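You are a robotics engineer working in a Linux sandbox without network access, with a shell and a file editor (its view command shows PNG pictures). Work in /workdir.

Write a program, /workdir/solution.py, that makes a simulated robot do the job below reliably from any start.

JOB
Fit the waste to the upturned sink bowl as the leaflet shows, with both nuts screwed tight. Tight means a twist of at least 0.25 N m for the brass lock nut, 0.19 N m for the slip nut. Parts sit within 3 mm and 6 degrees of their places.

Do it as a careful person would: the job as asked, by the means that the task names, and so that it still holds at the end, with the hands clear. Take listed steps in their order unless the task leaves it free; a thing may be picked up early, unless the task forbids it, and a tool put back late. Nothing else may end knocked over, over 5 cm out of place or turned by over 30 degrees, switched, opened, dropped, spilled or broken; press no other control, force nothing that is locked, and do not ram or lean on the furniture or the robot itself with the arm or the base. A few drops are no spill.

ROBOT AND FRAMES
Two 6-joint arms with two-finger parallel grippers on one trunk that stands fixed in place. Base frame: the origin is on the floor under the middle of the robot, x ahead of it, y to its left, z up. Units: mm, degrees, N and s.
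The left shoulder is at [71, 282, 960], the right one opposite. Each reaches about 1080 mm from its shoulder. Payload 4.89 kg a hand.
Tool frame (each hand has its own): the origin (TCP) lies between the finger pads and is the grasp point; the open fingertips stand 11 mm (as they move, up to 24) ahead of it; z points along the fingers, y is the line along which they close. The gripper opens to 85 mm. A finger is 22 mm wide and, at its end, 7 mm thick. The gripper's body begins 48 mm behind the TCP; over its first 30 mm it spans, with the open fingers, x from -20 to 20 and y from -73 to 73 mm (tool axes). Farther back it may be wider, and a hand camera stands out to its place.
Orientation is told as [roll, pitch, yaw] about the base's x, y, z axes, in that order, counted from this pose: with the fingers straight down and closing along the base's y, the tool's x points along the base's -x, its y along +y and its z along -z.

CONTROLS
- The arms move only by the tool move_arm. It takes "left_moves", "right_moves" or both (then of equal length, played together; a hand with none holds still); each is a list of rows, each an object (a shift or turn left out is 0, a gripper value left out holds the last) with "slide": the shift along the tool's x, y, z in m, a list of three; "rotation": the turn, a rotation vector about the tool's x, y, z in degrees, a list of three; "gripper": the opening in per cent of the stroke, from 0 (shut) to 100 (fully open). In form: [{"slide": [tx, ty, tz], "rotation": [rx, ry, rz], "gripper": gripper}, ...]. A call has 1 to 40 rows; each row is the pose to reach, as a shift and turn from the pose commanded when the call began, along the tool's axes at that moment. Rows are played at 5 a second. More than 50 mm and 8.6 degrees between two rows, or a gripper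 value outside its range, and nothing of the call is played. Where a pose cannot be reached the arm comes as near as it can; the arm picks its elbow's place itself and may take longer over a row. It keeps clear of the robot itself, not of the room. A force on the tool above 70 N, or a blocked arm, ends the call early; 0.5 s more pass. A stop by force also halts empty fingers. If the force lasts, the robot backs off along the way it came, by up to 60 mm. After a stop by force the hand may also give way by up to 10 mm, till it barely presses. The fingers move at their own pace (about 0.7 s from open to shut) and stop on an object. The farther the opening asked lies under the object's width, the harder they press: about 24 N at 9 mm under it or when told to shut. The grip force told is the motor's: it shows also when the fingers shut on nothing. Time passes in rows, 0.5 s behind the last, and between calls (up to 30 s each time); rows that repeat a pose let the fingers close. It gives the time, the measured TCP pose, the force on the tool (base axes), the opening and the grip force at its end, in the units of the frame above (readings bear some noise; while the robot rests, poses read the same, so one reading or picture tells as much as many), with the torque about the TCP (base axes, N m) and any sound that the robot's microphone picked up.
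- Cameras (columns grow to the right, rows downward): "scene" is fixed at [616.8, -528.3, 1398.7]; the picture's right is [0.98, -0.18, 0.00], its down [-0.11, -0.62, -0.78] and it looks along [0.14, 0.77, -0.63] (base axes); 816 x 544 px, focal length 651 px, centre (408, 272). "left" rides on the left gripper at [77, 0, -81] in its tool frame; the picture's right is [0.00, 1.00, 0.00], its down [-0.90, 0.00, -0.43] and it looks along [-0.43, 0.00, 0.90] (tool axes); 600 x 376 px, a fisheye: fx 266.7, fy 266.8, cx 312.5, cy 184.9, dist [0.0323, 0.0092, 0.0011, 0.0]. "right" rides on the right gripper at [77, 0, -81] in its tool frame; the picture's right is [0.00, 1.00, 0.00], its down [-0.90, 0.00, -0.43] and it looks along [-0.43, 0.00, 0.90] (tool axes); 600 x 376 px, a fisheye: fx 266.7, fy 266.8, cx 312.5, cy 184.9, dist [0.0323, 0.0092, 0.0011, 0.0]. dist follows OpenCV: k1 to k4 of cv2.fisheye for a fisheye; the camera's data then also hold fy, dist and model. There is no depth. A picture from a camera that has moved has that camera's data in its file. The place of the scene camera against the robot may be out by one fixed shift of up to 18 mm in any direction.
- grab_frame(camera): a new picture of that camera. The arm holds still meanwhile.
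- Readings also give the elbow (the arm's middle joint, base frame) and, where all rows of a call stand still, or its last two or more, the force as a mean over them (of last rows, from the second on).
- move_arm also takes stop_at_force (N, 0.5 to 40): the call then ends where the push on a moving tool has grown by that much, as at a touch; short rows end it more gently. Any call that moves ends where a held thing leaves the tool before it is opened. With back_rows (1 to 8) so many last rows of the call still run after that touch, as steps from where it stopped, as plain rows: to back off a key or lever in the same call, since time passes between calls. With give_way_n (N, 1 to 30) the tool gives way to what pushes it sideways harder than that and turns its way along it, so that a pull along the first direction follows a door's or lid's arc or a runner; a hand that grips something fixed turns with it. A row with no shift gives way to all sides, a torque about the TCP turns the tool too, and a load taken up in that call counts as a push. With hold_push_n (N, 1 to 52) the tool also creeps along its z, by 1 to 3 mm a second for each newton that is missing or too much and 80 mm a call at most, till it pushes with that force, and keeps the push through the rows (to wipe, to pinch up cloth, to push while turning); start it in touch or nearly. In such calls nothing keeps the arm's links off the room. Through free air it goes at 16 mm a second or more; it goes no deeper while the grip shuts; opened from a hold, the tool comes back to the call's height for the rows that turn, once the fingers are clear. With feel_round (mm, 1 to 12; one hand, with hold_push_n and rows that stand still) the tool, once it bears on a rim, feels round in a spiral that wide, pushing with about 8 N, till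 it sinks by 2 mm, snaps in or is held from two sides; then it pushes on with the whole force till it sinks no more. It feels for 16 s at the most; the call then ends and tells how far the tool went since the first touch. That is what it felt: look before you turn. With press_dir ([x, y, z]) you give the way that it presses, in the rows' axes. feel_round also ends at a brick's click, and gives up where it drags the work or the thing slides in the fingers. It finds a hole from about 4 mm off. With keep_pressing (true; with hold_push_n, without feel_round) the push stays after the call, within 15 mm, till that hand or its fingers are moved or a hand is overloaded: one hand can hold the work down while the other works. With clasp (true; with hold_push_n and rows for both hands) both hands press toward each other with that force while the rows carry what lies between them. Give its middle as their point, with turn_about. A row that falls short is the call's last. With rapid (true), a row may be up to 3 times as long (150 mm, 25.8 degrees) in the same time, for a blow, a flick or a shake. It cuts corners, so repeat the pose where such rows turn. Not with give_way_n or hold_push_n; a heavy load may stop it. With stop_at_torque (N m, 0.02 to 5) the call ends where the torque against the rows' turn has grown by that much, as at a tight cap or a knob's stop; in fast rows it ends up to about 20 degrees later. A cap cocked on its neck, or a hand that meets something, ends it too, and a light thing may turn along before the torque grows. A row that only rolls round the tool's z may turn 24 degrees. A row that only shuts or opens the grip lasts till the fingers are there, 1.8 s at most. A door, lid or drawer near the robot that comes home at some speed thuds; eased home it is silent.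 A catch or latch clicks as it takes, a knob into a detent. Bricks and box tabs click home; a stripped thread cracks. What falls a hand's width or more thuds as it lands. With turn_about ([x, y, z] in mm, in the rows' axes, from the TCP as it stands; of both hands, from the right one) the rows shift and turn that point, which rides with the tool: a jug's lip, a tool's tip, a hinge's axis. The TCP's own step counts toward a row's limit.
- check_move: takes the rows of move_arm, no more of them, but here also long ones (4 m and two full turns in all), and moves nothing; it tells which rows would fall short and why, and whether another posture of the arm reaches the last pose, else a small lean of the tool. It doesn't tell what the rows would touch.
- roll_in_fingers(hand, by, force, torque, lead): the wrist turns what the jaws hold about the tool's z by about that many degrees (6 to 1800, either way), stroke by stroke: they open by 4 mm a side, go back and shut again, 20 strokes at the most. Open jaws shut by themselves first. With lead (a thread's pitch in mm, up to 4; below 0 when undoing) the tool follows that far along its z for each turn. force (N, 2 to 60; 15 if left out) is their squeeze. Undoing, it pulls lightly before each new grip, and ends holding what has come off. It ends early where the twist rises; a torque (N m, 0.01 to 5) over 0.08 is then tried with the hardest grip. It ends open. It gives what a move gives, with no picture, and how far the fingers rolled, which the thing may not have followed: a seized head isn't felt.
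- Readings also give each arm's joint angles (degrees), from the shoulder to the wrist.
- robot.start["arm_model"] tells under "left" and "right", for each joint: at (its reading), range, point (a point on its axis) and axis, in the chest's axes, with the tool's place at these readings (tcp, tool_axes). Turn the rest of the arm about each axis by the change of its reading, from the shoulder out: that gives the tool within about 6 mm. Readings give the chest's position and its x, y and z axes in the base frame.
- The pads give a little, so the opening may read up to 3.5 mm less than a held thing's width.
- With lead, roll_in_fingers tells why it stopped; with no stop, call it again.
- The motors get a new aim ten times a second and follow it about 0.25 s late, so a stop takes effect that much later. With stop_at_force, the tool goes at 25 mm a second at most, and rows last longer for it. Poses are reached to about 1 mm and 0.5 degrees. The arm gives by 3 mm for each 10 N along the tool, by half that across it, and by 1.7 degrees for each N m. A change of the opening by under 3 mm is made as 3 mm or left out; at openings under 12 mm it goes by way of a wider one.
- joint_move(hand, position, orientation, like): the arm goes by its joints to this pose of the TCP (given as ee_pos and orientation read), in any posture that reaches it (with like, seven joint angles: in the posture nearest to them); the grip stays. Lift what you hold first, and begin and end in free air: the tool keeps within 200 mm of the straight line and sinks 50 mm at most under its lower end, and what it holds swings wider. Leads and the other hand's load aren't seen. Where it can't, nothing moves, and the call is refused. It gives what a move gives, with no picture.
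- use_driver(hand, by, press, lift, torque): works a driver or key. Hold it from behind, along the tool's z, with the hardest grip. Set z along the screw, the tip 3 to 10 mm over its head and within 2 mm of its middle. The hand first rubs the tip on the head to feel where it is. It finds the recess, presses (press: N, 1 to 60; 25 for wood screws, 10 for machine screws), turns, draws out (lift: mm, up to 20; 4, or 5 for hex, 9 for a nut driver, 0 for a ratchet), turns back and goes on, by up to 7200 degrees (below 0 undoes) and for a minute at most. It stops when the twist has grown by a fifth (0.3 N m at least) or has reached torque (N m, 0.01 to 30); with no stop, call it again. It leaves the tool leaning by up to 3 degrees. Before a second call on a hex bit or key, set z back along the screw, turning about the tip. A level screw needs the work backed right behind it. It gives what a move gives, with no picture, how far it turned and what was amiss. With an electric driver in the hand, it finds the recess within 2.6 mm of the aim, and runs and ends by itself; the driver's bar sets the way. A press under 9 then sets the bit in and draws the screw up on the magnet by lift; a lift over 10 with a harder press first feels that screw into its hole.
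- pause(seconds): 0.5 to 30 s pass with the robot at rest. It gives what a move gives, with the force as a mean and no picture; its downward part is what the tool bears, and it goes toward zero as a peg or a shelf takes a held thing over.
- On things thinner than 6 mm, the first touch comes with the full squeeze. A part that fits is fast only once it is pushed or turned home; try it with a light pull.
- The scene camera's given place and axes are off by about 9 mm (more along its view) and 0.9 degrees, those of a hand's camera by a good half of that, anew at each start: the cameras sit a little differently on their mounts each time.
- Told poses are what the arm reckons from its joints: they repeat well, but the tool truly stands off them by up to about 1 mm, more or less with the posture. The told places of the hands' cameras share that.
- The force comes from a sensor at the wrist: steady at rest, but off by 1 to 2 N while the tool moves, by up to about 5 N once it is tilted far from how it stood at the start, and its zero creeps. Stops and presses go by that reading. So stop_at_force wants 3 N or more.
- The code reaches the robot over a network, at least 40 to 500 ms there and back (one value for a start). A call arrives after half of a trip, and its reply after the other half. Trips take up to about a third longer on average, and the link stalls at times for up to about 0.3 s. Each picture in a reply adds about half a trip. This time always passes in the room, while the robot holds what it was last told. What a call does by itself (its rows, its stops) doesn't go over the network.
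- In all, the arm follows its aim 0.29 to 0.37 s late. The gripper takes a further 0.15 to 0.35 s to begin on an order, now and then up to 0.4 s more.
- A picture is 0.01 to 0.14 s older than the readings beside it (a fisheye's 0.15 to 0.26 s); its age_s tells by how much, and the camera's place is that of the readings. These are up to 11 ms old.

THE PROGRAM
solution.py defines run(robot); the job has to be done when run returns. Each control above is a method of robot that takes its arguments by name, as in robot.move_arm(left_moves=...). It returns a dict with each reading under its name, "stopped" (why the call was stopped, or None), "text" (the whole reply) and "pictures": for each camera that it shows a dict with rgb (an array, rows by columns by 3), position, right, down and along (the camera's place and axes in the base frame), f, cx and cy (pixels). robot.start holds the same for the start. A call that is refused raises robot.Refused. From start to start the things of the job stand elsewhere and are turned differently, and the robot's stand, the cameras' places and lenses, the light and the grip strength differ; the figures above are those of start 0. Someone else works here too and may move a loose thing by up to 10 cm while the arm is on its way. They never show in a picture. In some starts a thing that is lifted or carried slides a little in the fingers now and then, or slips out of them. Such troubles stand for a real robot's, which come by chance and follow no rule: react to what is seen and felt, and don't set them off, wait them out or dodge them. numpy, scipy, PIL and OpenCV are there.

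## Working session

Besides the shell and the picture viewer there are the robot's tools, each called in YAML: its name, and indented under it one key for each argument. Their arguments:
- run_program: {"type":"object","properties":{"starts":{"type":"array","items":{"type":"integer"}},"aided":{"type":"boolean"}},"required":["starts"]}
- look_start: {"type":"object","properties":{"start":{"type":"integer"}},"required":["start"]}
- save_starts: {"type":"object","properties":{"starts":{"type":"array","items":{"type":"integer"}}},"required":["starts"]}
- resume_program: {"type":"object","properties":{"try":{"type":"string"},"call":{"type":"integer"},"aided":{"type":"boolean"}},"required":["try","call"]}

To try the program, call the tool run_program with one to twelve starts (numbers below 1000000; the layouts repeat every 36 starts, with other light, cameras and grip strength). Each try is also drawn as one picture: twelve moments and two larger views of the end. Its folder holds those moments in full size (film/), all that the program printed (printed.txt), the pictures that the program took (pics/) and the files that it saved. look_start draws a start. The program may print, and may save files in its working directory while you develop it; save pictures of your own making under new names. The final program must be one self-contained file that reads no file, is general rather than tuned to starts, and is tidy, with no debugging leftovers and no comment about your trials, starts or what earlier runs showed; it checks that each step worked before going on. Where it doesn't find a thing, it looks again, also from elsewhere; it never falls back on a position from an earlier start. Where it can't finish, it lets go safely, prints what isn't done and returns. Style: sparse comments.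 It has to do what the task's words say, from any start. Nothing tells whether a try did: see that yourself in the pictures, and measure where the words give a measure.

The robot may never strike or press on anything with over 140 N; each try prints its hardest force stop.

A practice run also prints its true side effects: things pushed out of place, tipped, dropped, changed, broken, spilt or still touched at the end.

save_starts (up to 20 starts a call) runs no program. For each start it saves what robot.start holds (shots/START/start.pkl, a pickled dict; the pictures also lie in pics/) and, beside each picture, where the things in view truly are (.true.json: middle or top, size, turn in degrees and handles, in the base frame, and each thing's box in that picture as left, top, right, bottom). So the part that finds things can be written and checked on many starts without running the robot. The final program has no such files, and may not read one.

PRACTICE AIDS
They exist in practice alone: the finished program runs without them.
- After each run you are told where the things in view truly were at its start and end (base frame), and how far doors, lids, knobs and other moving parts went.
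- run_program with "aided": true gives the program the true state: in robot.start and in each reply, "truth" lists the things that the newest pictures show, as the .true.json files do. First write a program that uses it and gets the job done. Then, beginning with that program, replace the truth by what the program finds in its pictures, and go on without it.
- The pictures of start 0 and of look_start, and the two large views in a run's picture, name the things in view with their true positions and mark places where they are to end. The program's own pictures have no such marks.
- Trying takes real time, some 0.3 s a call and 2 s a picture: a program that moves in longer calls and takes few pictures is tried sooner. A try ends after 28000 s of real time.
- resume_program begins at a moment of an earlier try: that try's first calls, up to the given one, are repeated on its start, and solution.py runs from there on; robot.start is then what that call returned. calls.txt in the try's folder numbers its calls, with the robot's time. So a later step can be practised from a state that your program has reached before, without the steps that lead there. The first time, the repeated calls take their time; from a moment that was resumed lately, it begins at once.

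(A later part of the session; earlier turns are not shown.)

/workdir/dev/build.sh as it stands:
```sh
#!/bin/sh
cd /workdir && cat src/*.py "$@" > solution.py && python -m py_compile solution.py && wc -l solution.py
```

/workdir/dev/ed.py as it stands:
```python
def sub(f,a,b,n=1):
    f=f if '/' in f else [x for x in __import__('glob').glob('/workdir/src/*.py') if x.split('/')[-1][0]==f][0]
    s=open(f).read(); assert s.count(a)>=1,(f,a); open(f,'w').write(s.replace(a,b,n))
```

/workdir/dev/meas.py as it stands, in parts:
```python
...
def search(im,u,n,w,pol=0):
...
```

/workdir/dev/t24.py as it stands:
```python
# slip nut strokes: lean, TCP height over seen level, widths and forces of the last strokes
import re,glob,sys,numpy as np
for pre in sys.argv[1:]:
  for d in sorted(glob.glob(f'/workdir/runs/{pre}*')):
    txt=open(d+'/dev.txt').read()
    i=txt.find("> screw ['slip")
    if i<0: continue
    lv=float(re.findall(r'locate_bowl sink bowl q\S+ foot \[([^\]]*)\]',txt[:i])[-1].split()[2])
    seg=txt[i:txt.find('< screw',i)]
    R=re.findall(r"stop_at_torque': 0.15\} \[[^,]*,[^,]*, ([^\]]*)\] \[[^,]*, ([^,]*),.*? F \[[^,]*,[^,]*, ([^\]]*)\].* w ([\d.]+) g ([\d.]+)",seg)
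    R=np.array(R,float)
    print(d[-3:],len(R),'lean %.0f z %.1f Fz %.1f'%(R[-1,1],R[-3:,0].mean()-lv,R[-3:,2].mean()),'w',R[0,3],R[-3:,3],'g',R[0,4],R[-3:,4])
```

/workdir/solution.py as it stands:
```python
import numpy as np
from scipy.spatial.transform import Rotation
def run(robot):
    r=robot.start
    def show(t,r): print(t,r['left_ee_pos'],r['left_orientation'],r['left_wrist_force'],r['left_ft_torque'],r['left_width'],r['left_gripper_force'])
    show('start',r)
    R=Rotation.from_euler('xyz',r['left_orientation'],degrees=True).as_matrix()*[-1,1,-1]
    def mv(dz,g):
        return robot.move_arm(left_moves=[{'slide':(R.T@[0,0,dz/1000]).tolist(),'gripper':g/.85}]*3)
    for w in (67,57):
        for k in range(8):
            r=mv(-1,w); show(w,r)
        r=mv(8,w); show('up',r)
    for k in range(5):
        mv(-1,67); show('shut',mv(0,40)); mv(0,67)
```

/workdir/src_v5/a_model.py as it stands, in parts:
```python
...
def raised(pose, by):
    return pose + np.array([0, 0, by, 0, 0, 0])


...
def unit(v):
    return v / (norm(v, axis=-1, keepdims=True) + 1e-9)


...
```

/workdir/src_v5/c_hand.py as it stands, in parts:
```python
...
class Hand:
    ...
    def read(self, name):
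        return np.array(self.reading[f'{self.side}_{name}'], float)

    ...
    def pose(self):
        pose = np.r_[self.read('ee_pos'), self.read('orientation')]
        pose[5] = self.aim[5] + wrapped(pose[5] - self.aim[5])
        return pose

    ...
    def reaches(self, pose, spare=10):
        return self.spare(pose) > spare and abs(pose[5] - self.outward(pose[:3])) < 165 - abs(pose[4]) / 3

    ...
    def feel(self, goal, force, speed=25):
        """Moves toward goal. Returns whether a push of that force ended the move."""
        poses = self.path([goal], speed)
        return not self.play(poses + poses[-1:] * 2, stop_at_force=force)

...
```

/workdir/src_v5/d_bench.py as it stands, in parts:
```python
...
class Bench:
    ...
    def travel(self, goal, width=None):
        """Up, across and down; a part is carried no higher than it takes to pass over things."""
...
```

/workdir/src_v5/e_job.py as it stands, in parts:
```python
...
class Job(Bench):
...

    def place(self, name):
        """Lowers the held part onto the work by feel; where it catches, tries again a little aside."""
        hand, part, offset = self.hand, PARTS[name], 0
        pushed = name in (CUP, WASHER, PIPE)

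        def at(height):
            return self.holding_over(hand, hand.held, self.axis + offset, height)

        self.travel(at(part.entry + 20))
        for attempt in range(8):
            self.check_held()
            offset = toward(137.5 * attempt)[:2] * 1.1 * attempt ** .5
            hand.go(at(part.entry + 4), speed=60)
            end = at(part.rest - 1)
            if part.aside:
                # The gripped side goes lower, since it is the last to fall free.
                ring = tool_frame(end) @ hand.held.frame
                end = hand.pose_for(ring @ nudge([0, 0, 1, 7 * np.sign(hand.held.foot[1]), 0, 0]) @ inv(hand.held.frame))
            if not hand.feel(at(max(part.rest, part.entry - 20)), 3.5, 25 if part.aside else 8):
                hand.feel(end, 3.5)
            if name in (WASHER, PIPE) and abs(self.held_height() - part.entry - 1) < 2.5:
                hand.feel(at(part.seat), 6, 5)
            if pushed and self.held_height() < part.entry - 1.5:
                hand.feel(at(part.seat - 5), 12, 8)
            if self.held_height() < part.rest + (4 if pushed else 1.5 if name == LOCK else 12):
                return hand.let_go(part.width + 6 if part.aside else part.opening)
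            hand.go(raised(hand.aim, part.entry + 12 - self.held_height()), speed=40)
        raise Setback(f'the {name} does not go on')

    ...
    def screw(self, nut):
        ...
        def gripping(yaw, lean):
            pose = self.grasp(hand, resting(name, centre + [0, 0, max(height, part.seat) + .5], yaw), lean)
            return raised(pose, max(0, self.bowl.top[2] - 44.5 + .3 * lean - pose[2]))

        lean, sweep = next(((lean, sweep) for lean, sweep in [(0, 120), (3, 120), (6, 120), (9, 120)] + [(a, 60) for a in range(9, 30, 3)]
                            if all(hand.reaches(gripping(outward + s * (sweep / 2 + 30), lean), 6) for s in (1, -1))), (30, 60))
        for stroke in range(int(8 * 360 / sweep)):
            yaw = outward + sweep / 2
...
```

```bash
cd /workdir && python - <<'E'
exec(open('dev/ed.py').read())
sub('e','''            return raised(pose, max(0, self.bowl.top[2] - 44.5 + .3 * lean - pose[2]))

        lean, sweep = next(((lean, sweep) for lean, sweep in [(0, 120), (3, 120), (6, 120), (9, 120)] + [(a, 60) for a in range(9, 30, 3)]
                            if all(hand.reaches(gripping(outward + s * (sweep / 2 + 30), lean), 6) for s in (1, -1))), (30, 60))
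''','''            # The palm has to stay off the pipe.
            return raised(pose, max(0, self.bowl.top[2] - 45 - pose[2]))

        for lean, sweep in [*product(range(0, 10, 3), [120]), *product(range(6, 31, 3), [60])]:
            if all(hand.reaches(gripping(outward + side * (sweep + nut.shape.period) / 2, lean), 6) for side in (1, -1)):
                break
''')
sub('e','''        self.travel(at(part.entry + 20))
        for attempt''','''        over = at(part.entry + 20)
        if part.aside:
            # A ring that droops would shove the bowl, so it goes the last of the way by feel.
            self.travel(over + np.r_[90 * unit((hand.aim - over)[:2]), 0, 0, 0, 0])
            if hand.feel(over, 4):
                self.travel(raised(over, 45))
        else:
            self.travel(over)
        for attempt''')
E
sed -n '/def travel/,/def view/p' src/d_bench.py | head -5
```

```text
    def travel(self, goal, width=None):
        """Up, across and down; a part is carried no higher than it takes to pass over things."""
        hand = self.hand
        widest = max(hand.width, width or 0)
        wanted = min(18, self.room(hand, goal, widest) - 1)
```

```bash
cd /workdir && python - <<'E'
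exec(open('dev/ed.py').read())
sub('e','''        over = at(part.entry + 20)
        if part.aside:
            # A ring that droops would shove the bowl, so it goes the last of the way by feel.
            self.travel(over + np.r_[90 * unit((hand.aim - over)[:2]), 0, 0, 0, 0])
            if hand.feel(over, 4):
                self.travel(raised(over, 45))
        else:
            self.travel(over)
''','''        carry = self.carry_ring if part.aside else self.travel
        carry(at(part.entry + 20))
''')
sub('e','''    def place(self, name):''','''    def carry_ring(self, goal):
        """Goes the last of the way by feel, and rises at a touch: a ring that droops would shove the bowl."""
        hand = self.hand
        self.travel(goal + np.r_[90 * unit((hand.aim - goal)[:2]), 0, 0, 0, 0])
        for rise in range(0, 100, 25):
            if not hand.feel(raised(goal, rise), 4):
                return
            hand.go(raised(hand.aim, 25), speed=60)

    def place(self, name):''')
E
dev/build.sh dev/hook.py
```

```text
1408 solution.py
```

run_program:
  starts: [133,134,136,137,138,139,140,141]

```text
start 133: the program ran to its end; ended at 840 s after 361 calls; force stops 0; side effects: none; picture: runs/036_start133/film.png
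truly, at the start (base frame, mm): rubber seal middle [749.0, 214.0, 764.0], turned -85.0 degrees; fibre ring middle [892.0, 227.0, 763.0], turned -85.0 degrees; pressure cup middle [961.0, -248.0, 768.0], turned -89.0 degrees; flanged washer middle [972.0, -140.0, 756.0], turned 88.0 degrees; tail pipe middle [824.0, -297.0, 779.0], turned 15.0 degrees; brass lock nut middle [745.0, -191.0, 751.0], turned -94.0 degrees; slip nut middle [743.0, -305.0, 755.0], turned 117.0 degrees; chamber gasket middle [832.0, -417.0, 764.0], turned -85.0 degrees; knurled hub nut middle [792.0, -657.0, 757.0], turned -85.0 degrees; gasket board middle [907.0, -411.0, 754.0], turned -85.0 degrees; ring board middle [820.0, 220.0, 754.0], turned -85.0 degrees
truly, at the end (base frame, mm): rubber seal middle [863.0, -1.0, 812.0], turned -92.0 degrees; fibre ring middle [862.0, 0.0, 815.0], turned -78.0 degrees; pressure cup middle [863.0, 0.0, 838.0], turned -73.0 degrees; tail pipe middle [863.0, -1.0, 923.0], turned -25.0 degrees; brass lock nut middle [863.0, 0.0, 864.0], turned -85.0 degrees; slip nut middle [863.0, 0.0, 888.0], turned 146.0 degrees

start 134: the program ran to its end; ended at 838 s after 338 calls; force stops 0; side effects: none; picture: runs/036_start134/film.png
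truly, at the start (base frame, mm): rubber seal middle [636.0, 400.0, 748.0], turned -80.0 degrees; fibre ring middle [778.0, 424.0, 747.0], turned -80.0 degrees; pressure cup middle [902.0, -28.0, 752.0], turned -64.0 degrees; flanged washer middle [790.0, 4.0, 740.0], turned -76.0 degrees; tail pipe middle [780.0, -90.0, 763.0], turned -56.0 degrees; brass lock nut middle [724.0, -23.0, 735.0], turned -76.0 degrees; slip nut middle [708.0, -121.0, 739.0], turned 70.0 degrees; ring board middle [707.0, 412.0, 738.0], turned -80.0 degrees; upturned sink bowl middle [775.0, 175.0, 801.0], turned -76.0 degrees; chamber gasket middle [813.0, -243.0, 748.0], turned -76.0 degrees; sink waste leaflet middle [1016.0, 236.0, 863.0], turned -76.0 degrees; gasket board middle [886.0, -225.0, 738.0], turned -76.0 degrees
truly, at the end (base frame, mm): rubber seal middle [777.0, 176.0, 796.0], turned -32.0 degrees; fibre ring middle [777.0, 175.0, 799.0], turned -101.0 degrees; pressure cup middle [777.0, 176.0, 822.0], turned -54.0 degrees; tail pipe middle [777.0, 177.0, 907.0], turned -38.0 degrees; brass lock nut middle [777.0, 176.0, 848.0], turned -18.0 degrees; slip nut middle [777.0, 176.0, 872.0], turned 98.0 degrees
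Trying again: the part slipped out of the fingers.

start 136: the program ran to its end; ended at 871 s after 372 calls; force stops 0; side effects: none; picture: runs/036_start136/film.png
truly, at the start (base frame, mm): rubber seal middle [721.0, 213.0, 766.0], turned -92.0 degrees; fibre ring middle [865.0, 208.0, 765.0], turned -92.0 degrees; pressure cup middle [877.0, -280.0, 769.0], turned -90.0 degrees; flanged washer middle [641.0, -56.0, 757.0], turned 143.0 degrees; tail pipe middle [671.0, -176.0, 780.0], turned 20.0 degrees; brass lock nut middle [754.0, -208.0, 753.0], turned 12.0 degrees; slip nut middle [648.0, -291.0, 756.0], turned 27.0 degrees; chamber gasket middle [740.0, -436.0, 766.0], turned -89.0 degrees; gasket board middle [815.0, -435.0, 756.0], turned -89.0 degrees; splash guard middle [895.0, -435.0, 775.0], turned -89.0 degrees; knurled hub nut middle [683.0, -672.0, 759.0], turned -89.0 degrees; steel turntable middle [780.0, -671.0, 757.0], turned -89.0 degrees; grind ring middle [894.0, -580.0, 765.0], turned -89.0 degrees; ring board middle [793.0, 210.0, 756.0], turned -92.0 degrees; upturned sink bowl middle [801.0, -21.0, 819.0], turned -89.0 degrees
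truly, at the end (base frame, mm): rubber seal middle [803.0, -21.0, 814.0], turned -113.0 degrees; fibre ring middle [803.0, -20.0, 816.0], turned -117.0 degrees; pressure cup middle [803.0, -20.0, 839.0], turned -72.0 degrees; flanged washer middle [803.0, -21.0, 891.0], turned 142.0 degrees; tail pipe middle [803.0, -21.0, 925.0], turned 28.0 degrees; brass lock nut middle [803.0, -21.0, 865.0], turned 31.0 degrees; slip nut middle [803.0, -21.0, 889.0], turned 30.0 degrees
Trying again: the part slipped out of the fingers.
Trying again: the part slipped out of the fingers.

start 137: the program ran to its end; ended at 937 s after 382 calls; force stops 0; side effects: none; picture: runs/036_start137/film.png
truly, at the start (base frame, mm): rubber seal middle [640.0, 328.0, 757.0], turned -77.0 degrees; fibre ring middle [781.0, 359.0, 756.0], turned -77.0 degrees; pressure cup middle [906.0, -65.0, 760.0], turned -61.0 degrees; flanged washer middle [790.0, -64.0, 748.0], turned 104.0 degrees; tail pipe middle [639.0, 106.0, 771.0], turned -94.0 degrees; brass lock nut middle [682.0, -30.0, 744.0], turned -7.0 degrees; slip nut middle [765.0, -151.0, 747.0], turned -161.0 degrees; ring board middle [711.0, 344.0, 747.0], turned -77.0 degrees; upturned sink bowl middle [788.0, 168.0, 810.0], turned -76.0 degrees
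truly, at the end (base frame, mm): rubber seal middle [789.0, 168.0, 805.0], turned -107.0 degrees; fibre ring middle [789.0, 168.0, 808.0], turned -108.0 degrees; pressure cup middle [789.0, 169.0, 830.0], turned -44.0 degrees; tail pipe middle [787.0, 168.0, 916.0], turned -80.0 degrees; brass lock nut middle [788.0, 168.0, 857.0], turned -20.0 degrees; slip nut middle [788.0, 168.0, 881.0], turned -138.0 degrees
Trying again: the lock nut does not go on.

start 138: the program ran to its end; ended at 760 s after 314 calls; force stops 0; side effects: none; picture: runs/036_start138/film.png
truly, at the start (base frame, mm): rubber seal middle [704.0, 99.0, 760.0], turned -87.0 degrees; fibre ring middle [848.0, 106.0, 759.0], turned -87.0 degrees; pressure cup middle [806.0, -283.0, 763.0], turned -92.0 degrees; flanged washer middle [897.0, -371.0, 751.0], turned 64.0 degrees; tail pipe middle [707.0, -328.0, 774.0], turned 30.0 degrees; brass lock nut middle [623.0, -244.0, 747.0], turned -75.0 degrees; slip nut middle [626.0, -366.0, 750.0], turned -70.0 degrees; chamber gasket middle [689.0, -501.0, 760.0], turned -92.0 degrees; gasket board middle [764.0, -504.0, 750.0], turned -92.0 degrees; splash guard middle [844.0, -507.0, 769.0], turned -92.0 degrees; knurled hub nut middle [619.0, -733.0, 753.0], turned -92.0 degrees; steel turntable middle [716.0, -737.0, 751.0], turned -92.0 degrees; grind ring middle [835.0, -652.0, 759.0], turned -92.0 degrees; ring board middle [776.0, 102.0, 750.0], turned -87.0 degrees
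truly, at the end (base frame, mm): rubber seal middle [773.0, -89.0, 808.0], turned -114.0 degrees; fibre ring middle [772.0, -88.0, 810.0], turned -114.0 degrees; pressure cup middle [772.0, -89.0, 833.0], turned -78.0 degrees; flanged washer middle [772.0, -89.0, 885.0], turned 85.0 degrees; tail pipe middle [772.0, -89.0, 919.0], turned 36.0 degrees; brass lock nut middle [772.0, -89.0, 859.0], turned -91.0 degrees; slip nut middle [772.0, -89.0, 883.0], turned -38.0 degrees

start 139: the program ran to its end; ended at 799 s after 318 calls; force stops 0; side effects: none; picture: runs/036_start139/film.png
truly, at the start (base frame, mm): rubber seal middle [807.0, 50.0, 767.0], turned -93.0 degrees; fibre ring middle [950.0, 41.0, 766.0], turned -93.0 degrees; pressure cup middle [904.0, -398.0, 771.0], turned -90.0 degrees; flanged washer middle [783.0, -438.0, 758.0], turned -143.0 degrees; tail pipe middle [716.0, -169.0, 782.0], turned 131.0 degrees; brass lock nut middle [751.0, -302.0, 754.0], turned -102.0 degrees; slip nut middle [705.0, -408.0, 758.0], turned -96.0 degrees; chamber gasket middle [738.0, -551.0, 767.0], turned -100.0 degrees; gasket board middle [812.0, -564.0, 757.0], turned -100.0 degrees; ring board middle [879.0, 46.0, 757.0], turned -93.0 degrees; knurled hub nut middle [637.0, -771.0, 760.0], turned -100.0 degrees
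truly, at the end (base frame, mm): rubber seal middle [875.0, -155.0, 815.0], turned -77.0 degrees; fibre ring middle [874.0, -156.0, 818.0], turned -87.0 degrees; pressure cup middle [874.0, -156.0, 840.0], turned -74.0 degrees; flanged washer middle [875.0, -155.0, 892.0], turned -125.0 degrees; tail pipe middle [874.0, -155.0, 926.0], turned 129.0 degrees; brass lock nut middle [874.0, -155.0, 867.0], turned -102.0 degrees; slip nut middle [874.0, -155.0, 891.0], turned -72.0 degrees

start 140: the program ran to its end; ended at 843 s after 311 calls; force stops 0; side effects: none; picture: runs/036_start140/film.png
truly, at the start (base frame, mm): rubber seal middle [436.0, 91.0, 757.0], turned -35.0 degrees; fibre ring middle [518.0, 210.0, 756.0], turned -35.0 degrees; pressure cup middle [883.0, -36.0, 760.0], turned -33.0 degrees; flanged washer middle [600.0, -123.0, 748.0], turned 6.0 degrees; tail pipe middle [714.0, -187.0, 771.0], turned -106.0 degrees; brass lock nut middle [789.0, -239.0, 744.0], turned 67.0 degrees; slip nut middle [813.0, -127.0, 747.0], turned 159.0 degrees; ring board middle [477.0, 150.0, 747.0], turned -35.0 degrees; upturned sink bowl middle [660.0, 28.0, 810.0], turned -34.0 degrees; sink waste leaflet middle [798.0, 235.0, 872.0], turned -34.0 degrees
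truly, at the end (base frame, mm): rubber seal middle [659.0, 28.0, 805.0], turned -48.0 degrees; fibre ring middle [659.0, 28.0, 808.0], turned -119.0 degrees; pressure cup middle [658.0, 28.0, 830.0], turned -25.0 degrees; flanged washer middle [659.0, 28.0, 882.0], turned 12.0 degrees; tail pipe middle [659.0, 28.0, 916.0], turned -89.0 degrees; brass lock nut middle [659.0, 28.0, 857.0], turned 97.0 degrees; slip nut middle [659.0, 28.0, 881.0], turned -172.0 degrees

start 141: the program ran to its end; ended at 868 s after 362 calls; force stops 0; side effects: none; picture: runs/036_start141/film.png
truly, at the start (base frame, mm): rubber seal middle [782.0, 314.0, 752.0], turned -69.0 degrees; fibre ring middle [917.0, 365.0, 751.0], turned -69.0 degrees; pressure cup middle [994.0, -106.0, 756.0], turned -92.0 degrees; flanged washer middle [875.0, -84.0, 743.0], turned -63.0 degrees; tail pipe middle [856.0, -165.0, 767.0], turned 107.0 degrees; brass lock nut middle [795.0, -65.0, 739.0], turned -75.0 degrees; slip nut middle [781.0, -171.0, 743.0], turned 96.0 degrees
truly, at the end (base frame, mm): rubber seal middle [890.0, 126.0, 800.0], turned -99.0 degrees; fibre ring middle [889.0, 126.0, 803.0], turned -100.0 degrees; pressure cup middle [890.0, 126.0, 825.0], turned -80.0 degrees; tail pipe middle [889.0, 127.0, 911.0], turned 130.0 degrees; brass lock nut middle [889.0, 126.0, 852.0], turned -79.0 degrees; slip nut middle [889.0, 126.0, 876.0], turned 133.0 degrees
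```

```bash
cd /workdir && cp -r src src_v6; python dev/sum.py 036 | cut -c1-200; python dev/t24.py 036; n=$(grep -n "> place \['lock" runs/036_start137/dev.txt | head -1 | cut -d: -f1); sed -n "$((n-3)),$((n+125))p" runs/036_start137/dev.txt | grep -E "held|stop_at_force|<|sink bowl" | sed 's/  */ /g; s/stopped in.*/STOP/' | cut -c1-150; n=$(grep -n "> place \['rubber" runs/036_start134/dev.txt | head -1 | cut -d: -f1); sed -n "$((n-5)),$((n+12))p" runs/036_start134/dev.txt | sed 's/  */ /g' | cut -c1-190
```

```text
133 [35, 143, 42, 59, 253, 53, 61, 194] press1 held7 find1 tight2 [0.46, 0.39]  962 cpu 44 MB 325
134 [35, 242, 44, 45, 190, 41, 44, 197] slip1 press1 held8 find1 tight2 [0.48, 0.35]  956 cpu 55 MB 312
136 [34, 176, 64, 157, 178, 41, 38, 183] slip2 press1 held7 find2 tight2 [0.47, 0.37]  976 cpu 64 MB 323
137 [36, 176, 44, 61, 338, 51, 42, 189] press1 held17 tight2 [0.52, 0.38]  1001 cpu 52 MB 287
138 [34, 175, 64, 45, 178, 41, 40, 183] press1 held7 tight2 [0.38, 0.36]  838 cpu 42 MB 286
139 [35, 223, 43, 46, 182, 41, 41, 188] press2 held7 tight2 [0.47, 0.35]  900 cpu 44 MB 286
140 [38, 158, 69, 68, 206, 48, 48, 208] press1 held7 tight2 [0.53, 0.34]  926 cpu 41 MB 287
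141 [34, 171, 43, 61, 204, 93, 78, 184] miss1 press1 held8 find2 tight2 [0.47, 0.34]  943 cpu 48 MB 333
133 9 lean -9 z 163.8 Fz 2.4 w 51.9 [51.9 51.9 51.9] g 25.0 [24.6 24.9 24.9]
134 9 lean 0 z 163.6 Fz 2.0 w 51.9 [51.9 51.9 51.9] g 41.1 [40.5 40.7 40.6]
136 9 lean 0 z 164.0 Fz 2.4 w 51.9 [52.3 52.3 52.3] g 25.0 [25.  25.1 24.9]
137 9 lean 0 z 163.8 Fz 2.8 w 52.1 [52.1 52.1 52.1] g 36.8 [36.5 36.5 36.8]
138 9 lean -0 z 164.0 Fz 1.8 w 51.8 [51.8 51.8 52.6] g 25.6 [25.9 26.3 25.9]
139 9 lean 0 z 163.7 Fz 1.2 w 52.1 [52.1 52.5 52.5] g 35.4 [35.5 35.7 35.7]
140 9 lean 0 z 164.0 Fz 1.9 w 52.0 [52.4 52.4 52.4] g 34.8 [34.5 35.  34.7]
141 9 lean 0 z 163.3 Fz 1.5 w 52.0 [52.4 52.4 52.4] g 32.3 [32.8 32.9 32.8]
[134 350s p37] < pick True
[136 356s p38] note sink bowl q0.73 foot [788.65 167.7 738.62] tilt 0.0
[136 356s p38] held lock nut q0.90 foot [788.8 167.49 901.09] tilt 0.4 in tool [ 0.38 -0.1 21.05]
[138 362s p38] . l 17 {'stop_at_force': 3.5} [789.9, 167.4, 884.6] [0.5, 0.1, -19.2] F [-0.4, -0.4, 1.4] T [0.04, -0.04, 0.01] w 56.1 g 17.8 STOP
[140 364s p39] note sink bowl q0.78 foot [788.59 167.44 738.62] tilt 0.0
[140 364s p39] held lock nut q0.89 foot [789.46 167.55 892.86] tilt 0.4 in tool [ 0.31 -0.1 21.08]
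[142 371s p39] . l 17 {'stop_at_force': 3.5} [788.8, 167.9, 884.5] [0.5, 0.1, -19.2] F [-0.7, -0.5, 0.1] T [0.06, -0.1, 0.01] w 56.1 g 18.0 STOP
[145 374s p40] note sink bowl q0.78 foot [788.35 167.52 738.62] tilt 0.0
[145 374s p40] held lock nut q0.89 foot [786.88 168.37 892.82] tilt 0.1 in tool [ 0.29 -0.1 21.12]
[147 381s p40] . l 17 {'stop_at_force': 3.5} [788.7, 165.6, 884.4] [0.1, 0.1, -19.2] F [-0.98, -0.21, 4.23] T [0.09, -0.03, 0.01] w 56.1 g 17.6 STOP
[149 383s p41] note sink bowl q0.79 foot [788.33 167.4 738.62] tilt 0.0
[149 383s p41] held lock nut q0.90 foot [788.02 165.7 892.4 ] tilt 0.1 in tool [ 0.28 -0.06 21.15]
[151 389s p41] . l 17 {'stop_at_force': 3.5} [789.9, 168.5, 884.5] [0.0, 0.1, -19.2] F [-0.8, -0.6, 1.1] T [0.09, -0.13, 0.01] w 56.1 g 18.0 STOP
[153 391s p42] note sink bowl q0.77 foot [788.79 167.54 738.62] tilt 0.0
[153 391s p42] held lock nut q0.87 foot [789.62 168.58 892.37] tilt 0.1 in tool [ 0.26 -0.1 21.17]
[155 397s p42] . l 17 {'stop_at_force': 3.5} [786.7, 166.5, 884.5] [0.1, 0.0, -19.2] F [0.8, -0.2, 1.4] T [0.07, -0.05, 0.01] w 56.1 g 17.6 STOP
[157 399s p43] note sink bowl q0.79 foot [788.61 167.46 738.62] tilt 0.0
[157 399s p43] held lock nut q0.90 foot [786.2 166.27 892.37] tilt 0.1 in tool [ 0.27 -0.11 21.17]
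[159 406s p43] . l 17 {'stop_at_force': 3.5} [791.0, 165.5, 884.5] [0.1, 0.1, -19.7] F [-0.5, -0.5, 1.5] T [0.1, -0.09, 0.02] w 56.1 g 17.4 STOP
[161 408s p44] note sink bowl q0.77 foot [788.45 167.74 738.62] tilt 0.0
[161 408s p44] held lock nut q0.90 foot [790.37 165.88 892.86] tilt 0.1 in tool [ 0.27 -0.09 21.16]
[163 414s p44] . l 17 {'stop_at_force': 3.5} [787.9, 169.8, 884.3] [0.0, 0.0, -19.7] F [-0.1, -0.1, 1.9] T [-0.03, -0.08, 0.02] w 56.1 g 18.2 STOP
[165 416s p45] note sink bowl q0.77 foot [788.56 167.76 738.62] tilt 0.0
[165 416s p45] held lock nut q0.89 foot [787.54 170.01 892.47] tilt 0.1 in tool [ 0.22 -0.1 21.18]
[167 423s p45] . l 17 {'stop_at_force': 3.5} [787.8, 164.4, 884.4] [0.1, 0.0, -19.7] F [-1.0, -0.1, 0.9] T [0.03, -0.15, 0.02] w 56.1 g 17.4 STOP
[168 425s p45] < place SETBACK the lock nut does not go on
[170 434s p45] . l 11 {'stop_at_force': 4} [681.4, -30.0, 760.6] [0.2, -0.2, -36.8] F [-1.23, -0.19, 0.13] T [-0.01, -0.16, 0.01] w 56.1 g 18.4 
[177 446s p47] < locate_bowl sink bowl q0.73 foot [788.65 167.34 738.43] tilt 0.0
[177 446s p47] < choose_grasp left pose [682. -30. 761. 0. 0. -37.] lean 0 stop None 0.0s
[181 455s p49] < locate_bowl sink bowl q0.74 foot [788.66 167.38 738.31] tilt 0.0
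[187 466s p51] . l 7 {'stop_at_force': 4} [679.9, -29.5, 761.1] [-0.1, 0.2, -37.4] F [-0.73, -0.47, 0.23] T [0.05, -0.1, 0.02] w 73.2 g 0.0 
[190 470s p52] < pick True
[192 476s p53] note sink bowl q0.73 foot [788.72 167.51 738.31] tilt 0.0
[192 476s p53] held lock nut q0.88 foot [788.22 167.31 900.36] tilt 0.1 in tool [-0.72 -0.07 21.73]
[194 482s p53] . l 17 {'stop_at_force': 3.5} [787.9, 167.5, 884.4] [-0.3, 0.2, -19.3] F [-0.7, -0.9, 1.0] T [0.11, 0.02, 0.01] w 56.1 g 18.0 STOP
[196 484s p54] note sink bowl q0.79 foot [788.64 167.18 738.31] tilt 0.0
[196 484s p54] held lock nut q0.88 foot [788.33 166.83 892.46] tilt 0.1 in tool [-0.77 -0.06 21.75]
[198 491s p54] . l 17 {'stop_at_force': 3.5} [787.3, 168.1, 881.7] [-0.3, 0.2, -19.3] F [-0.87, -0.8, 0.02] T [0.04, -0.08, 0.02] w 56.1 g 17.7 
[199 492s p54] . l 3 {'stop_at_force': 3.5} [787.0, 168.1, 880.7] [-0.2, 0.2, -19.3] F [-1.14, -0.87, 1.93] T [0.08, -0.02, 0.0] w 56.1 g 17.3 STOP
[205 503s p56] < locate_bowl sink bowl q0.62 foot [788.59 168.13 738.27] tilt 0.0
[205 503s p56] < inspect lock nut q0.91 foot [787.65 167.94 858.98] tilt 0.3 0s
[207 509s p56] . l 9 {'stop_at_force': 5} [788.5, 167.8, 880.9] [-0.1, 0.2, 40.7] F [-0.95, -0.78, 1.01] T [0.1, -0.13, 0.02] w 73.2 g 0.0 
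[24 73s p12] . l 6 {'stop_at_force': 4} [636.5, 449.8, 767.2] [-0.2, 0.2, 0.0] F [0.15, 0.27, 0.13] T [-0.02, -0.03, 0.01] w 27.5 g 0.1 
[25 73s p13] note rubber seal q0.84 foot [636.85 400.64 746.28] tilt 0.0
[26 76s p13] . l 3 [636.5, 449.8, 767.2] [-0.2, 0.2, 0.0] F [0.03, 0.3, 0.31] T [-0.04, -0.03, 0.01] w 14.3 g 34.0 
[27 77s p13] . l 5 [636.9, 449.8, 797.2] [-0.1, 0.2, 0.0] F [-0.27, -0.1, -0.63] T [0.05, -0.02, -0.01] w 14.3 g 34.2 
[27 77s p13] < pick True
[27 77s p13] > place ['rubber seal']
[28 80s p13] . l 22 [692.4, 367.4, 831.9] [-0.1, 0.2, -10.2] F [0.1, 0.1, -0.5] T [-0.02, 0.02, -0.01] w 7.9 g 0.0 stopped in row 10 (left hand): the held thing left the tool; the commanded 
[29 82s p13] . l 3 [692.6, 367.1, 832.0] [-0.1, 0.2, -10.3] F [-0.23, 0.41, -0.56] T [-0.08, -0.01, 0.0] w 27.9 g 0.0 
[29 82s p13] < place SETBACK the part slipped out of the fingers
[30 83s p13] . l 3 [692.5, 367.0, 840.4] [-0.1, 0.2, -10.3] F [0.15, -0.02, -0.41] T [-0.03, 0.04, 0.0] w 27.9 g 0.1 
[31 86s p13] . l 12 [776.2, 174.9, 943.9] [-0.2, -17.8, 16.0] F [-0.24, -0.19, -0.09] T [0.09, -0.01, 0.01] w 85.1 g 0.0 
[33 90s p14] . l 13 [775.4, 173.7, 943.7] [0.0, -17.8, -53.8] F [0.22, 0.04, -0.28] T [-0.04, -0.01, -0.01] w 85.1 g 0.0 
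[34 90s p15] < locate_bowl sink bowl q0.81 foot [775.24 175.74 730.89] tilt 0.0
[34 90s p15] > find ['rubber seal']
[35 96s p15] . l 13 [757.8, 172.2, 1004.7] [0.0, 0.2, 5.9] F [0.13, -0.18, -0.14] T [0.06, 0.03, -0.01] w 34.1 g 0.0 
[37 100s p16] . l 11 [745.6, 203.2, 1039.2] [-0.1, -0.1, -44.1] F [0.02, -0.07, -0.15] T [0.0, -0.03, 0.01] w 59.2 g 0.1 
[39 102s p17] . l 8 [699.7, 200.1, 1058.6] [0.1, 0.0, -19.1] F [0.35, 0.04, -0.2] T [0.02, 0.11, 0.0] w 85.1 g 0.0 
[40 102s p18] > discover []
```

```bash
cd /workdir && python - <<'E'
exec(open('dev/ed.py').read())
sub('e',"for attempt in range(8):","for attempt in range(16):")
sub('e',"* 1.1 * attempt ** .5","* .75 * attempt ** .5")
E
dev/build.sh; python - <<'E'
import ast,re,collections
s=open('solution.py').read(); t=ast.parse(s)
names=collections.Counter(re.findall(r'[A-Za-z_]\w*',s))
for n in ast.walk(t):
    if isinstance(n,(ast.FunctionDef,ast.ClassDef)) and names[n.name]<2: print('unused',n.name)
    if isinstance(n,ast.Name) and isinstance(n.ctx,ast.Store) and names[n.id]<2: print('unused var',n.id)
    if isinstance(n,ast.alias) and names[n.asname or n.name]<2: print('unused import',n.name)
print(max(map(len,s.split('\n'))), [l for l in s.split('\n') if re.search(r'\bopen\(|truth|pickle|imwrite|print\(',l)])
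print([l.strip() for l in s.split('\n') if l.strip().startswith('#')])
E
cp -r src src_v7; md5sum solution.py
```

```text
1343 solution.py
140 ["            print(f'Trying again: {setback}.')", "                print(f'Trying again: {setback}.')", '        print(f\'Stopped because {setback}. Not fitted: {", ".join(name for name in PARTS if name not in job.fitted)}.\')', "        print(f'The hands may not be clear, because {setback}.')"]
['# Frames', '# The parts', "# A hue is the span of (log brightness, log red/green, log blue/green), each counted from the bench's wood.", "# width, opening: of the grip; low: the fingertips' height over the part's foot; aside: the grip's distance from its", "# axis. entry, rest, seat: the foot's height over the bench as the part meets the work, is let go and is home.", '# tilts: those at which it may come to rest when it falls.', '# The gripper', '# Pictures', '# The arms', '# Knowing the bench', "# The pipe mirrors the nut, so that only the nut's outer edges show.", '# The job', "# The washer's spigot is short, so it is taken near the pads' lower corner, and they come down on its flange.", '# The gripped side goes lower, since it is the last to fall free.', '# The palm has to stay off the pipe.']
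c816b3c858c88be3c015599d3b9bf91d  solution.py
```

run_program:
  starts: [142,143,144,145,146,147,148,149]

```text
start 142: the program ran to its end; ended at 810 s after 337 calls; force stops 0; side effects: none; picture: runs/037_start142/film.png
truly, at the start (base frame, mm): rubber seal middle [777.0, 325.0, 749.0], turned -85.0 degrees; fibre ring middle [920.0, 337.0, 748.0], turned -85.0 degrees; pressure cup middle [948.0, -158.0, 752.0], turned -92.0 degrees; flanged washer middle [732.0, -77.0, 740.0], turned -147.0 degrees; tail pipe middle [818.0, -68.0, 763.0], turned -156.0 degrees; brass lock nut middle [834.0, -156.0, 736.0], turned -79.0 degrees; slip nut middle [736.0, -174.0, 739.0], turned -75.0 degrees; ring board middle [849.0, 331.0, 739.0], turned -85.0 degrees; chamber gasket middle [802.0, -330.0, 749.0], turned -90.0 degrees; upturned sink bowl middle [864.0, 85.0, 802.0], turned -90.0 degrees
truly, at the end (base frame, mm): rubber seal middle [865.0, 85.0, 797.0], turned -108.0 degrees; fibre ring middle [864.0, 85.0, 800.0], turned -108.0 degrees; pressure cup middle [864.0, 85.0, 822.0], turned -82.0 degrees; tail pipe middle [865.0, 86.0, 908.0], turned -147.0 degrees; brass lock nut middle [865.0, 86.0, 848.0], turned -152.0 degrees; slip nut middle [865.0, 86.0, 873.0], turned -48.0 degrees

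start 143: the program ran to its end; ended at 785 s after 324 calls; force stops 0; side effects: none; picture: runs/037_start143/film.png
truly, at the start (base frame, mm): rubber seal middle [703.0, 386.0, 754.0], turned -94.0 degrees; fibre ring middle [846.0, 376.0, 753.0], turned -94.0 degrees; pressure cup middle [907.0, -38.0, 758.0], turned -96.0 degrees; flanged washer middle [798.0, -10.0, 745.0], turned -99.0 degrees; tail pipe middle [671.0, 85.0, 769.0], turned 135.0 degrees; brass lock nut middle [715.0, -28.0, 741.0], turned -80.0 degrees; slip nut middle [738.0, -122.0, 745.0], turned -142.0 degrees; chamber gasket middle [799.0, -242.0, 754.0], turned -83.0 degrees; gasket board middle [874.0, -233.0, 744.0], turned -83.0 degrees; ring board middle [774.0, 381.0, 744.0], turned -94.0 degrees; splash guard middle [953.0, -223.0, 763.0], turned -83.0 degrees
truly, at the end (base frame, mm): rubber seal middle [814.0, 177.0, 802.0], turned -114.0 degrees; fibre ring middle [813.0, 178.0, 805.0], turned -115.0 degrees; pressure cup middle [813.0, 177.0, 827.0], turned -86.0 degrees; tail pipe middle [813.0, 177.0, 913.0], turned 144.0 degrees; brass lock nut middle [813.0, 177.0, 854.0], turned -78.0 degrees; slip nut middle [813.0, 177.0, 878.0], turned -112.0 degrees

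start 144: the program ran to its end; ended at 940 s after 393 calls; force stops 0; side effects: none; picture: runs/037_start144/film.png
truly, at the start (base frame, mm): rubber seal middle [629.0, 435.0, 751.0], turned -78.0 degrees; fibre ring middle [770.0, 464.0, 750.0], turned -78.0 degrees; pressure cup middle [898.0, 39.0, 754.0], turned -79.0 degrees; flanged washer middle [608.0, 256.0, 742.0], turned -42.0 degrees; tail pipe middle [907.0, -83.0, 765.0], turned 157.0 degrees; brass lock nut middle [745.0, 3.0, 738.0], turned -153.0 degrees; slip nut middle [746.0, -108.0, 741.0], turned -163.0 degrees; upturned sink bowl middle [782.0, 210.0, 804.0], turned -77.0 degrees; ring board middle [700.0, 449.0, 741.0], turned -78.0 degrees; chamber gasket middle [809.0, -209.0, 751.0], turned -77.0 degrees
truly, at the end (base frame, mm): rubber seal middle [782.0, 211.0, 799.0], turned -95.0 degrees; fibre ring middle [781.0, 211.0, 802.0], turned -108.0 degrees; pressure cup middle [782.0, 212.0, 824.0], turned -64.0 degrees; tail pipe middle [782.0, 212.0, 910.0], turned 85.0 degrees; brass lock nut middle [782.0, 211.0, 851.0], turned 161.0 degrees; slip nut middle [782.0, 211.0, 875.0], turned 178.0 degrees
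Trying again: the part slipped out of the fingers.

start 145: the program ran to its end; ended at 793 s after 330 calls; force stops 0; side effects: none; picture: runs/037_start145/film.png
truly, at the start (base frame, mm): rubber seal middle [406.0, 104.0, 758.0], turned -42.0 degrees; fibre ring middle [502.0, 212.0, 757.0], turned -42.0 degrees; pressure cup middle [867.0, -11.0, 761.0], turned -36.0 degrees; flanged washer middle [854.0, -163.0, 749.0], turned 87.0 degrees; tail pipe middle [813.0, -95.0, 772.0], turned 35.0 degrees; brass lock nut middle [761.0, -156.0, 745.0], turned -19.0 degrees; slip nut middle [569.0, -77.0, 748.0], turned 0.0 degrees; sink waste leaflet middle [767.0, 284.0, 872.0], turned -31.0 degrees; upturned sink bowl middle [647.0, 69.0, 811.0], turned -31.0 degrees; ring board middle [454.0, 158.0, 748.0], turned -42.0 degrees; chamber gasket middle [968.0, -202.0, 758.0], turned -31.0 degrees
truly, at the end (base frame, mm): rubber seal middle [649.0, 70.0, 806.0], turned -64.0 degrees; fibre ring middle [648.0, 70.0, 808.0], turned -115.0 degrees; pressure cup middle [649.0, 70.0, 831.0], turned -29.0 degrees; flanged washer middle [649.0, 70.0, 883.0], turned 126.0 degrees; tail pipe middle [648.0, 70.0, 917.0], turned 52.0 degrees; brass lock nut middle [648.0, 70.0, 857.0], turned -24.0 degrees; slip nut middle [648.0, 70.0, 881.0], turned 8.0 degrees; ring board middle [454.0, 158.0, 748.0], turned -42.0 degrees

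start 146: the program ran to its end; ended at 860 s after 364 calls; force stops 0; side effects: none; picture: runs/037_start146/film.png
truly, at the start (base frame, mm): rubber seal middle [418.0, 99.0, 764.0], turned -40.0 degrees; fibre ring middle [510.0, 209.0, 763.0], turned -40.0 degrees; pressure cup middle [854.0, -15.0, 768.0], turned -25.0 degrees; flanged washer middle [641.0, -138.0, 756.0], turned 125.0 degrees; tail pipe middle [781.0, -98.0, 779.0], turned 139.0 degrees; brass lock nut middle [724.0, -177.0, 751.0], turned 89.0 degrees; slip nut middle [839.0, -147.0, 755.0], turned -49.0 degrees; sink waste leaflet middle [791.0, 258.0, 879.0], turned -37.0 degrees; upturned sink bowl middle [640.0, 60.0, 817.0], turned -37.0 degrees; ring board middle [464.0, 154.0, 754.0], turned -40.0 degrees; chamber gasket middle [930.0, -243.0, 764.0], turned -37.0 degrees
truly, at the end (base frame, mm): rubber seal middle [641.0, 61.0, 812.0], turned -58.0 degrees; fibre ring middle [640.0, 60.0, 815.0], turned -117.0 degrees; pressure cup middle [640.0, 61.0, 838.0], turned -34.0 degrees; flanged washer middle [640.0, 61.0, 890.0], turned 134.0 degrees; tail pipe middle [640.0, 61.0, 923.0], turned 158.0 degrees; brass lock nut middle [640.0, 61.0, 864.0], turned 42.0 degrees; slip nut middle [640.0, 61.0, 888.0], turned -17.0 degrees; ring board middle [464.0, 154.0, 754.0], turned -40.0 degrees
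Trying again: the part slipped out of the fingers.

start 147: the program ran to its end; ended at 821 s after 370 calls; force stops 0; side effects: none; picture: runs/037_start147/film.png
truly, at the start (base frame, mm): rubber seal middle [807.0, 146.0, 762.0], turned -94.0 degrees; fibre ring middle [951.0, 134.0, 761.0], turned -94.0 degrees; pressure cup middle [931.0, -310.0, 766.0], turned -102.0 degrees; flanged washer middle [836.0, -237.0, 753.0], turned -55.0 degrees; tail pipe middle [814.0, -336.0, 777.0], turned -107.0 degrees; brass lock nut middle [753.0, -212.0, 749.0], turned -98.0 degrees; slip nut middle [727.0, -333.0, 753.0], turned -88.0 degrees; chamber gasket middle [782.0, -462.0, 762.0], turned -95.0 degrees; knurled hub nut middle [700.0, -690.0, 755.0], turned -95.0 degrees; gasket board middle [857.0, -469.0, 752.0], turned -95.0 degrees
truly, at the end (base frame, mm): rubber seal middle [890.0, -53.0, 810.0], turned -95.0 degrees; fibre ring middle [889.0, -53.0, 813.0], turned -81.0 degrees; pressure cup middle [889.0, -54.0, 835.0], turned -91.0 degrees; flanged washer middle [889.0, -53.0, 887.0], turned -82.0 degrees; tail pipe middle [889.0, -53.0, 921.0], turned -142.0 degrees; brass lock nut middle [889.0, -54.0, 862.0], turned -77.0 degrees; slip nut middle [889.0, -54.0, 886.0], turned -68.0 degrees

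start 148: the program ran to its end; ended at 824 s after 317 calls; force stops 0; side effects: none; picture: runs/037_start148/film.png
truly, at the start (base frame, mm): rubber seal middle [809.0, 45.0, 750.0], turned -95.0 degrees; fibre ring middle [952.0, 33.0, 749.0], turned -95.0 degrees; pressure cup middle [863.0, -423.0, 754.0], turned -89.0 degrees; flanged washer middle [935.0, -326.0, 742.0], turned 103.0 degrees; tail pipe middle [702.0, -239.0, 765.0], turned -70.0 degrees; brass lock nut middle [721.0, -324.0, 737.0], turned -99.0 degrees; slip nut middle [740.0, -430.0, 741.0], turned -80.0 degrees; chamber gasket middle [755.0, -555.0, 750.0], turned -98.0 degrees; gasket board middle [829.0, -565.0, 740.0], turned -98.0 degrees; splash guard middle [909.0, -576.0, 759.0], turned -98.0 degrees; knurled hub nut middle [663.0, -779.0, 743.0], turned -98.0 degrees
truly, at the end (base frame, mm): rubber seal middle [880.0, -152.0, 798.0], turned -78.0 degrees; fibre ring middle [879.0, -151.0, 801.0], turned -97.0 degrees; pressure cup middle [880.0, -152.0, 824.0], turned -73.0 degrees; flanged washer middle [879.0, -152.0, 876.0], turned 111.0 degrees; tail pipe middle [879.0, -152.0, 909.0], turned -65.0 degrees; brass lock nut middle [879.0, -152.0, 850.0], turned -157.0 degrees; slip nut middle [879.0, -152.0, 874.0], turned -37.0 degrees

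start 149: the program ran to its end; ended at 776 s after 336 calls; force stops 0; side effects: none; picture: runs/037_start149/film.png
truly, at the start (base frame, mm): rubber seal middle [755.0, 215.0, 748.0], turned -104.0 degrees; fibre ring middle [895.0, 181.0, 747.0], turned -104.0 degrees; pressure cup middle [861.0, -231.0, 752.0], turned -97.0 degrees; flanged washer middle [616.0, -107.0, 740.0], turned -46.0 degrees; tail pipe middle [828.0, -325.0, 763.0], turned -16.0 degrees; brass lock nut middle [648.0, -237.0, 735.0], turned 97.0 degrees; slip nut middle [752.0, -229.0, 739.0], turned -8.0 degrees; chamber gasket middle [698.0, -412.0, 748.0], turned -97.0 degrees; upturned sink bowl middle [813.0, -8.0, 801.0], turned -97.0 degrees; gasket board middle [772.0, -421.0, 738.0], turned -97.0 degrees; knurled hub nut middle [610.0, -638.0, 741.0], turned -97.0 degrees; ring board middle [825.0, 198.0, 738.0], turned -104.0 degrees
truly, at the end (base frame, mm): rubber seal middle [815.0, -9.0, 796.0], turned -114.0 degrees; fibre ring middle [815.0, -8.0, 799.0], turned -112.0 degrees; pressure cup middle [815.0, -8.0, 822.0], turned -90.0 degrees; flanged washer middle [814.0, -8.0, 874.0], turned -48.0 degrees; tail pipe middle [814.0, -9.0, 907.0], turned 6.0 degrees; brass lock nut middle [815.0, -8.0, 848.0], turned 88.0 degrees; slip nut middle [815.0, -8.0, 872.0], turned 3.0 degrees
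```

View /workdir/runs/037_start147/film.png

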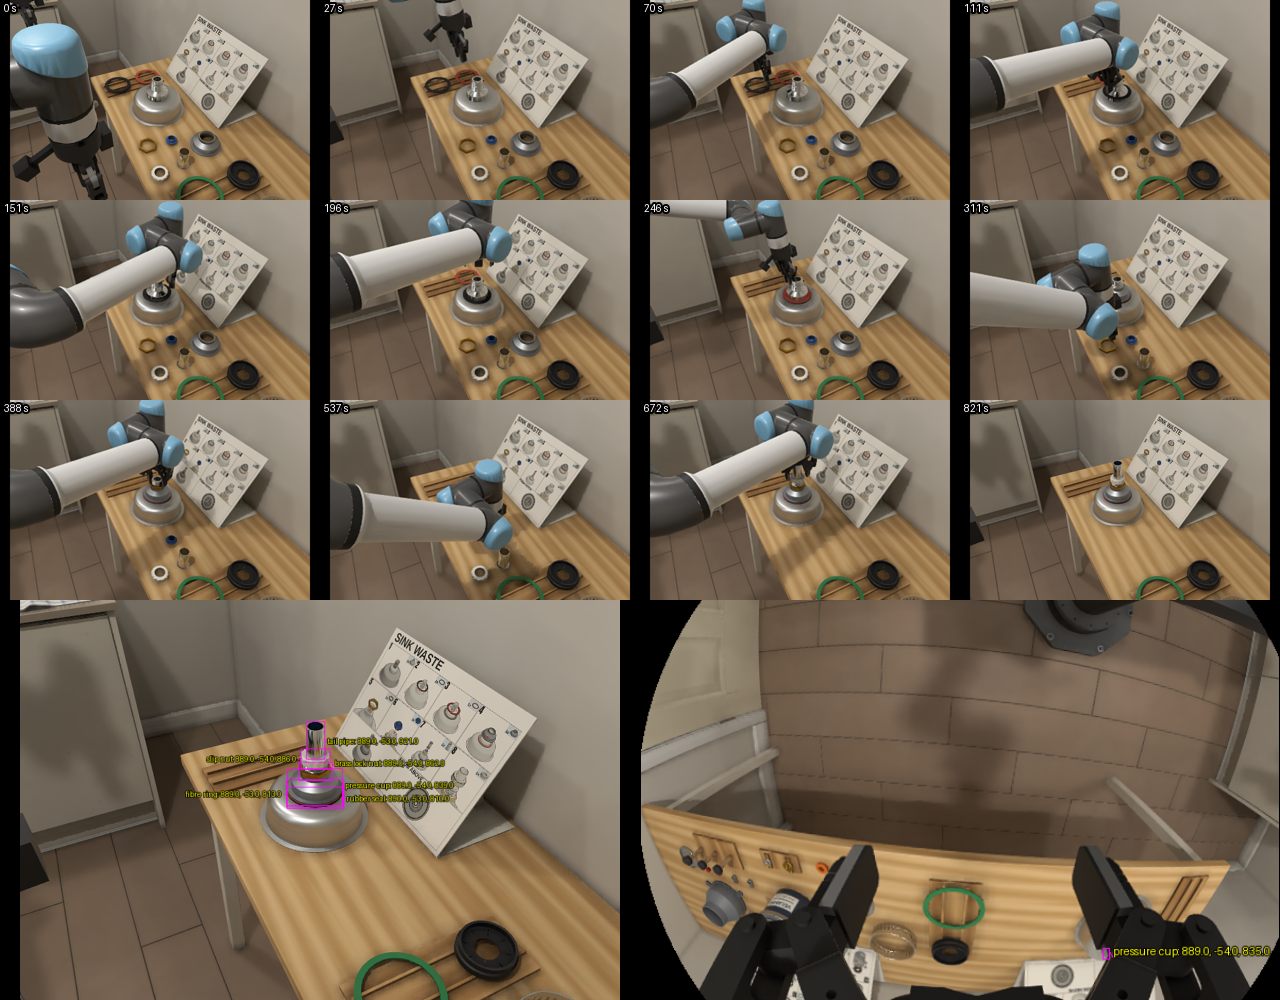

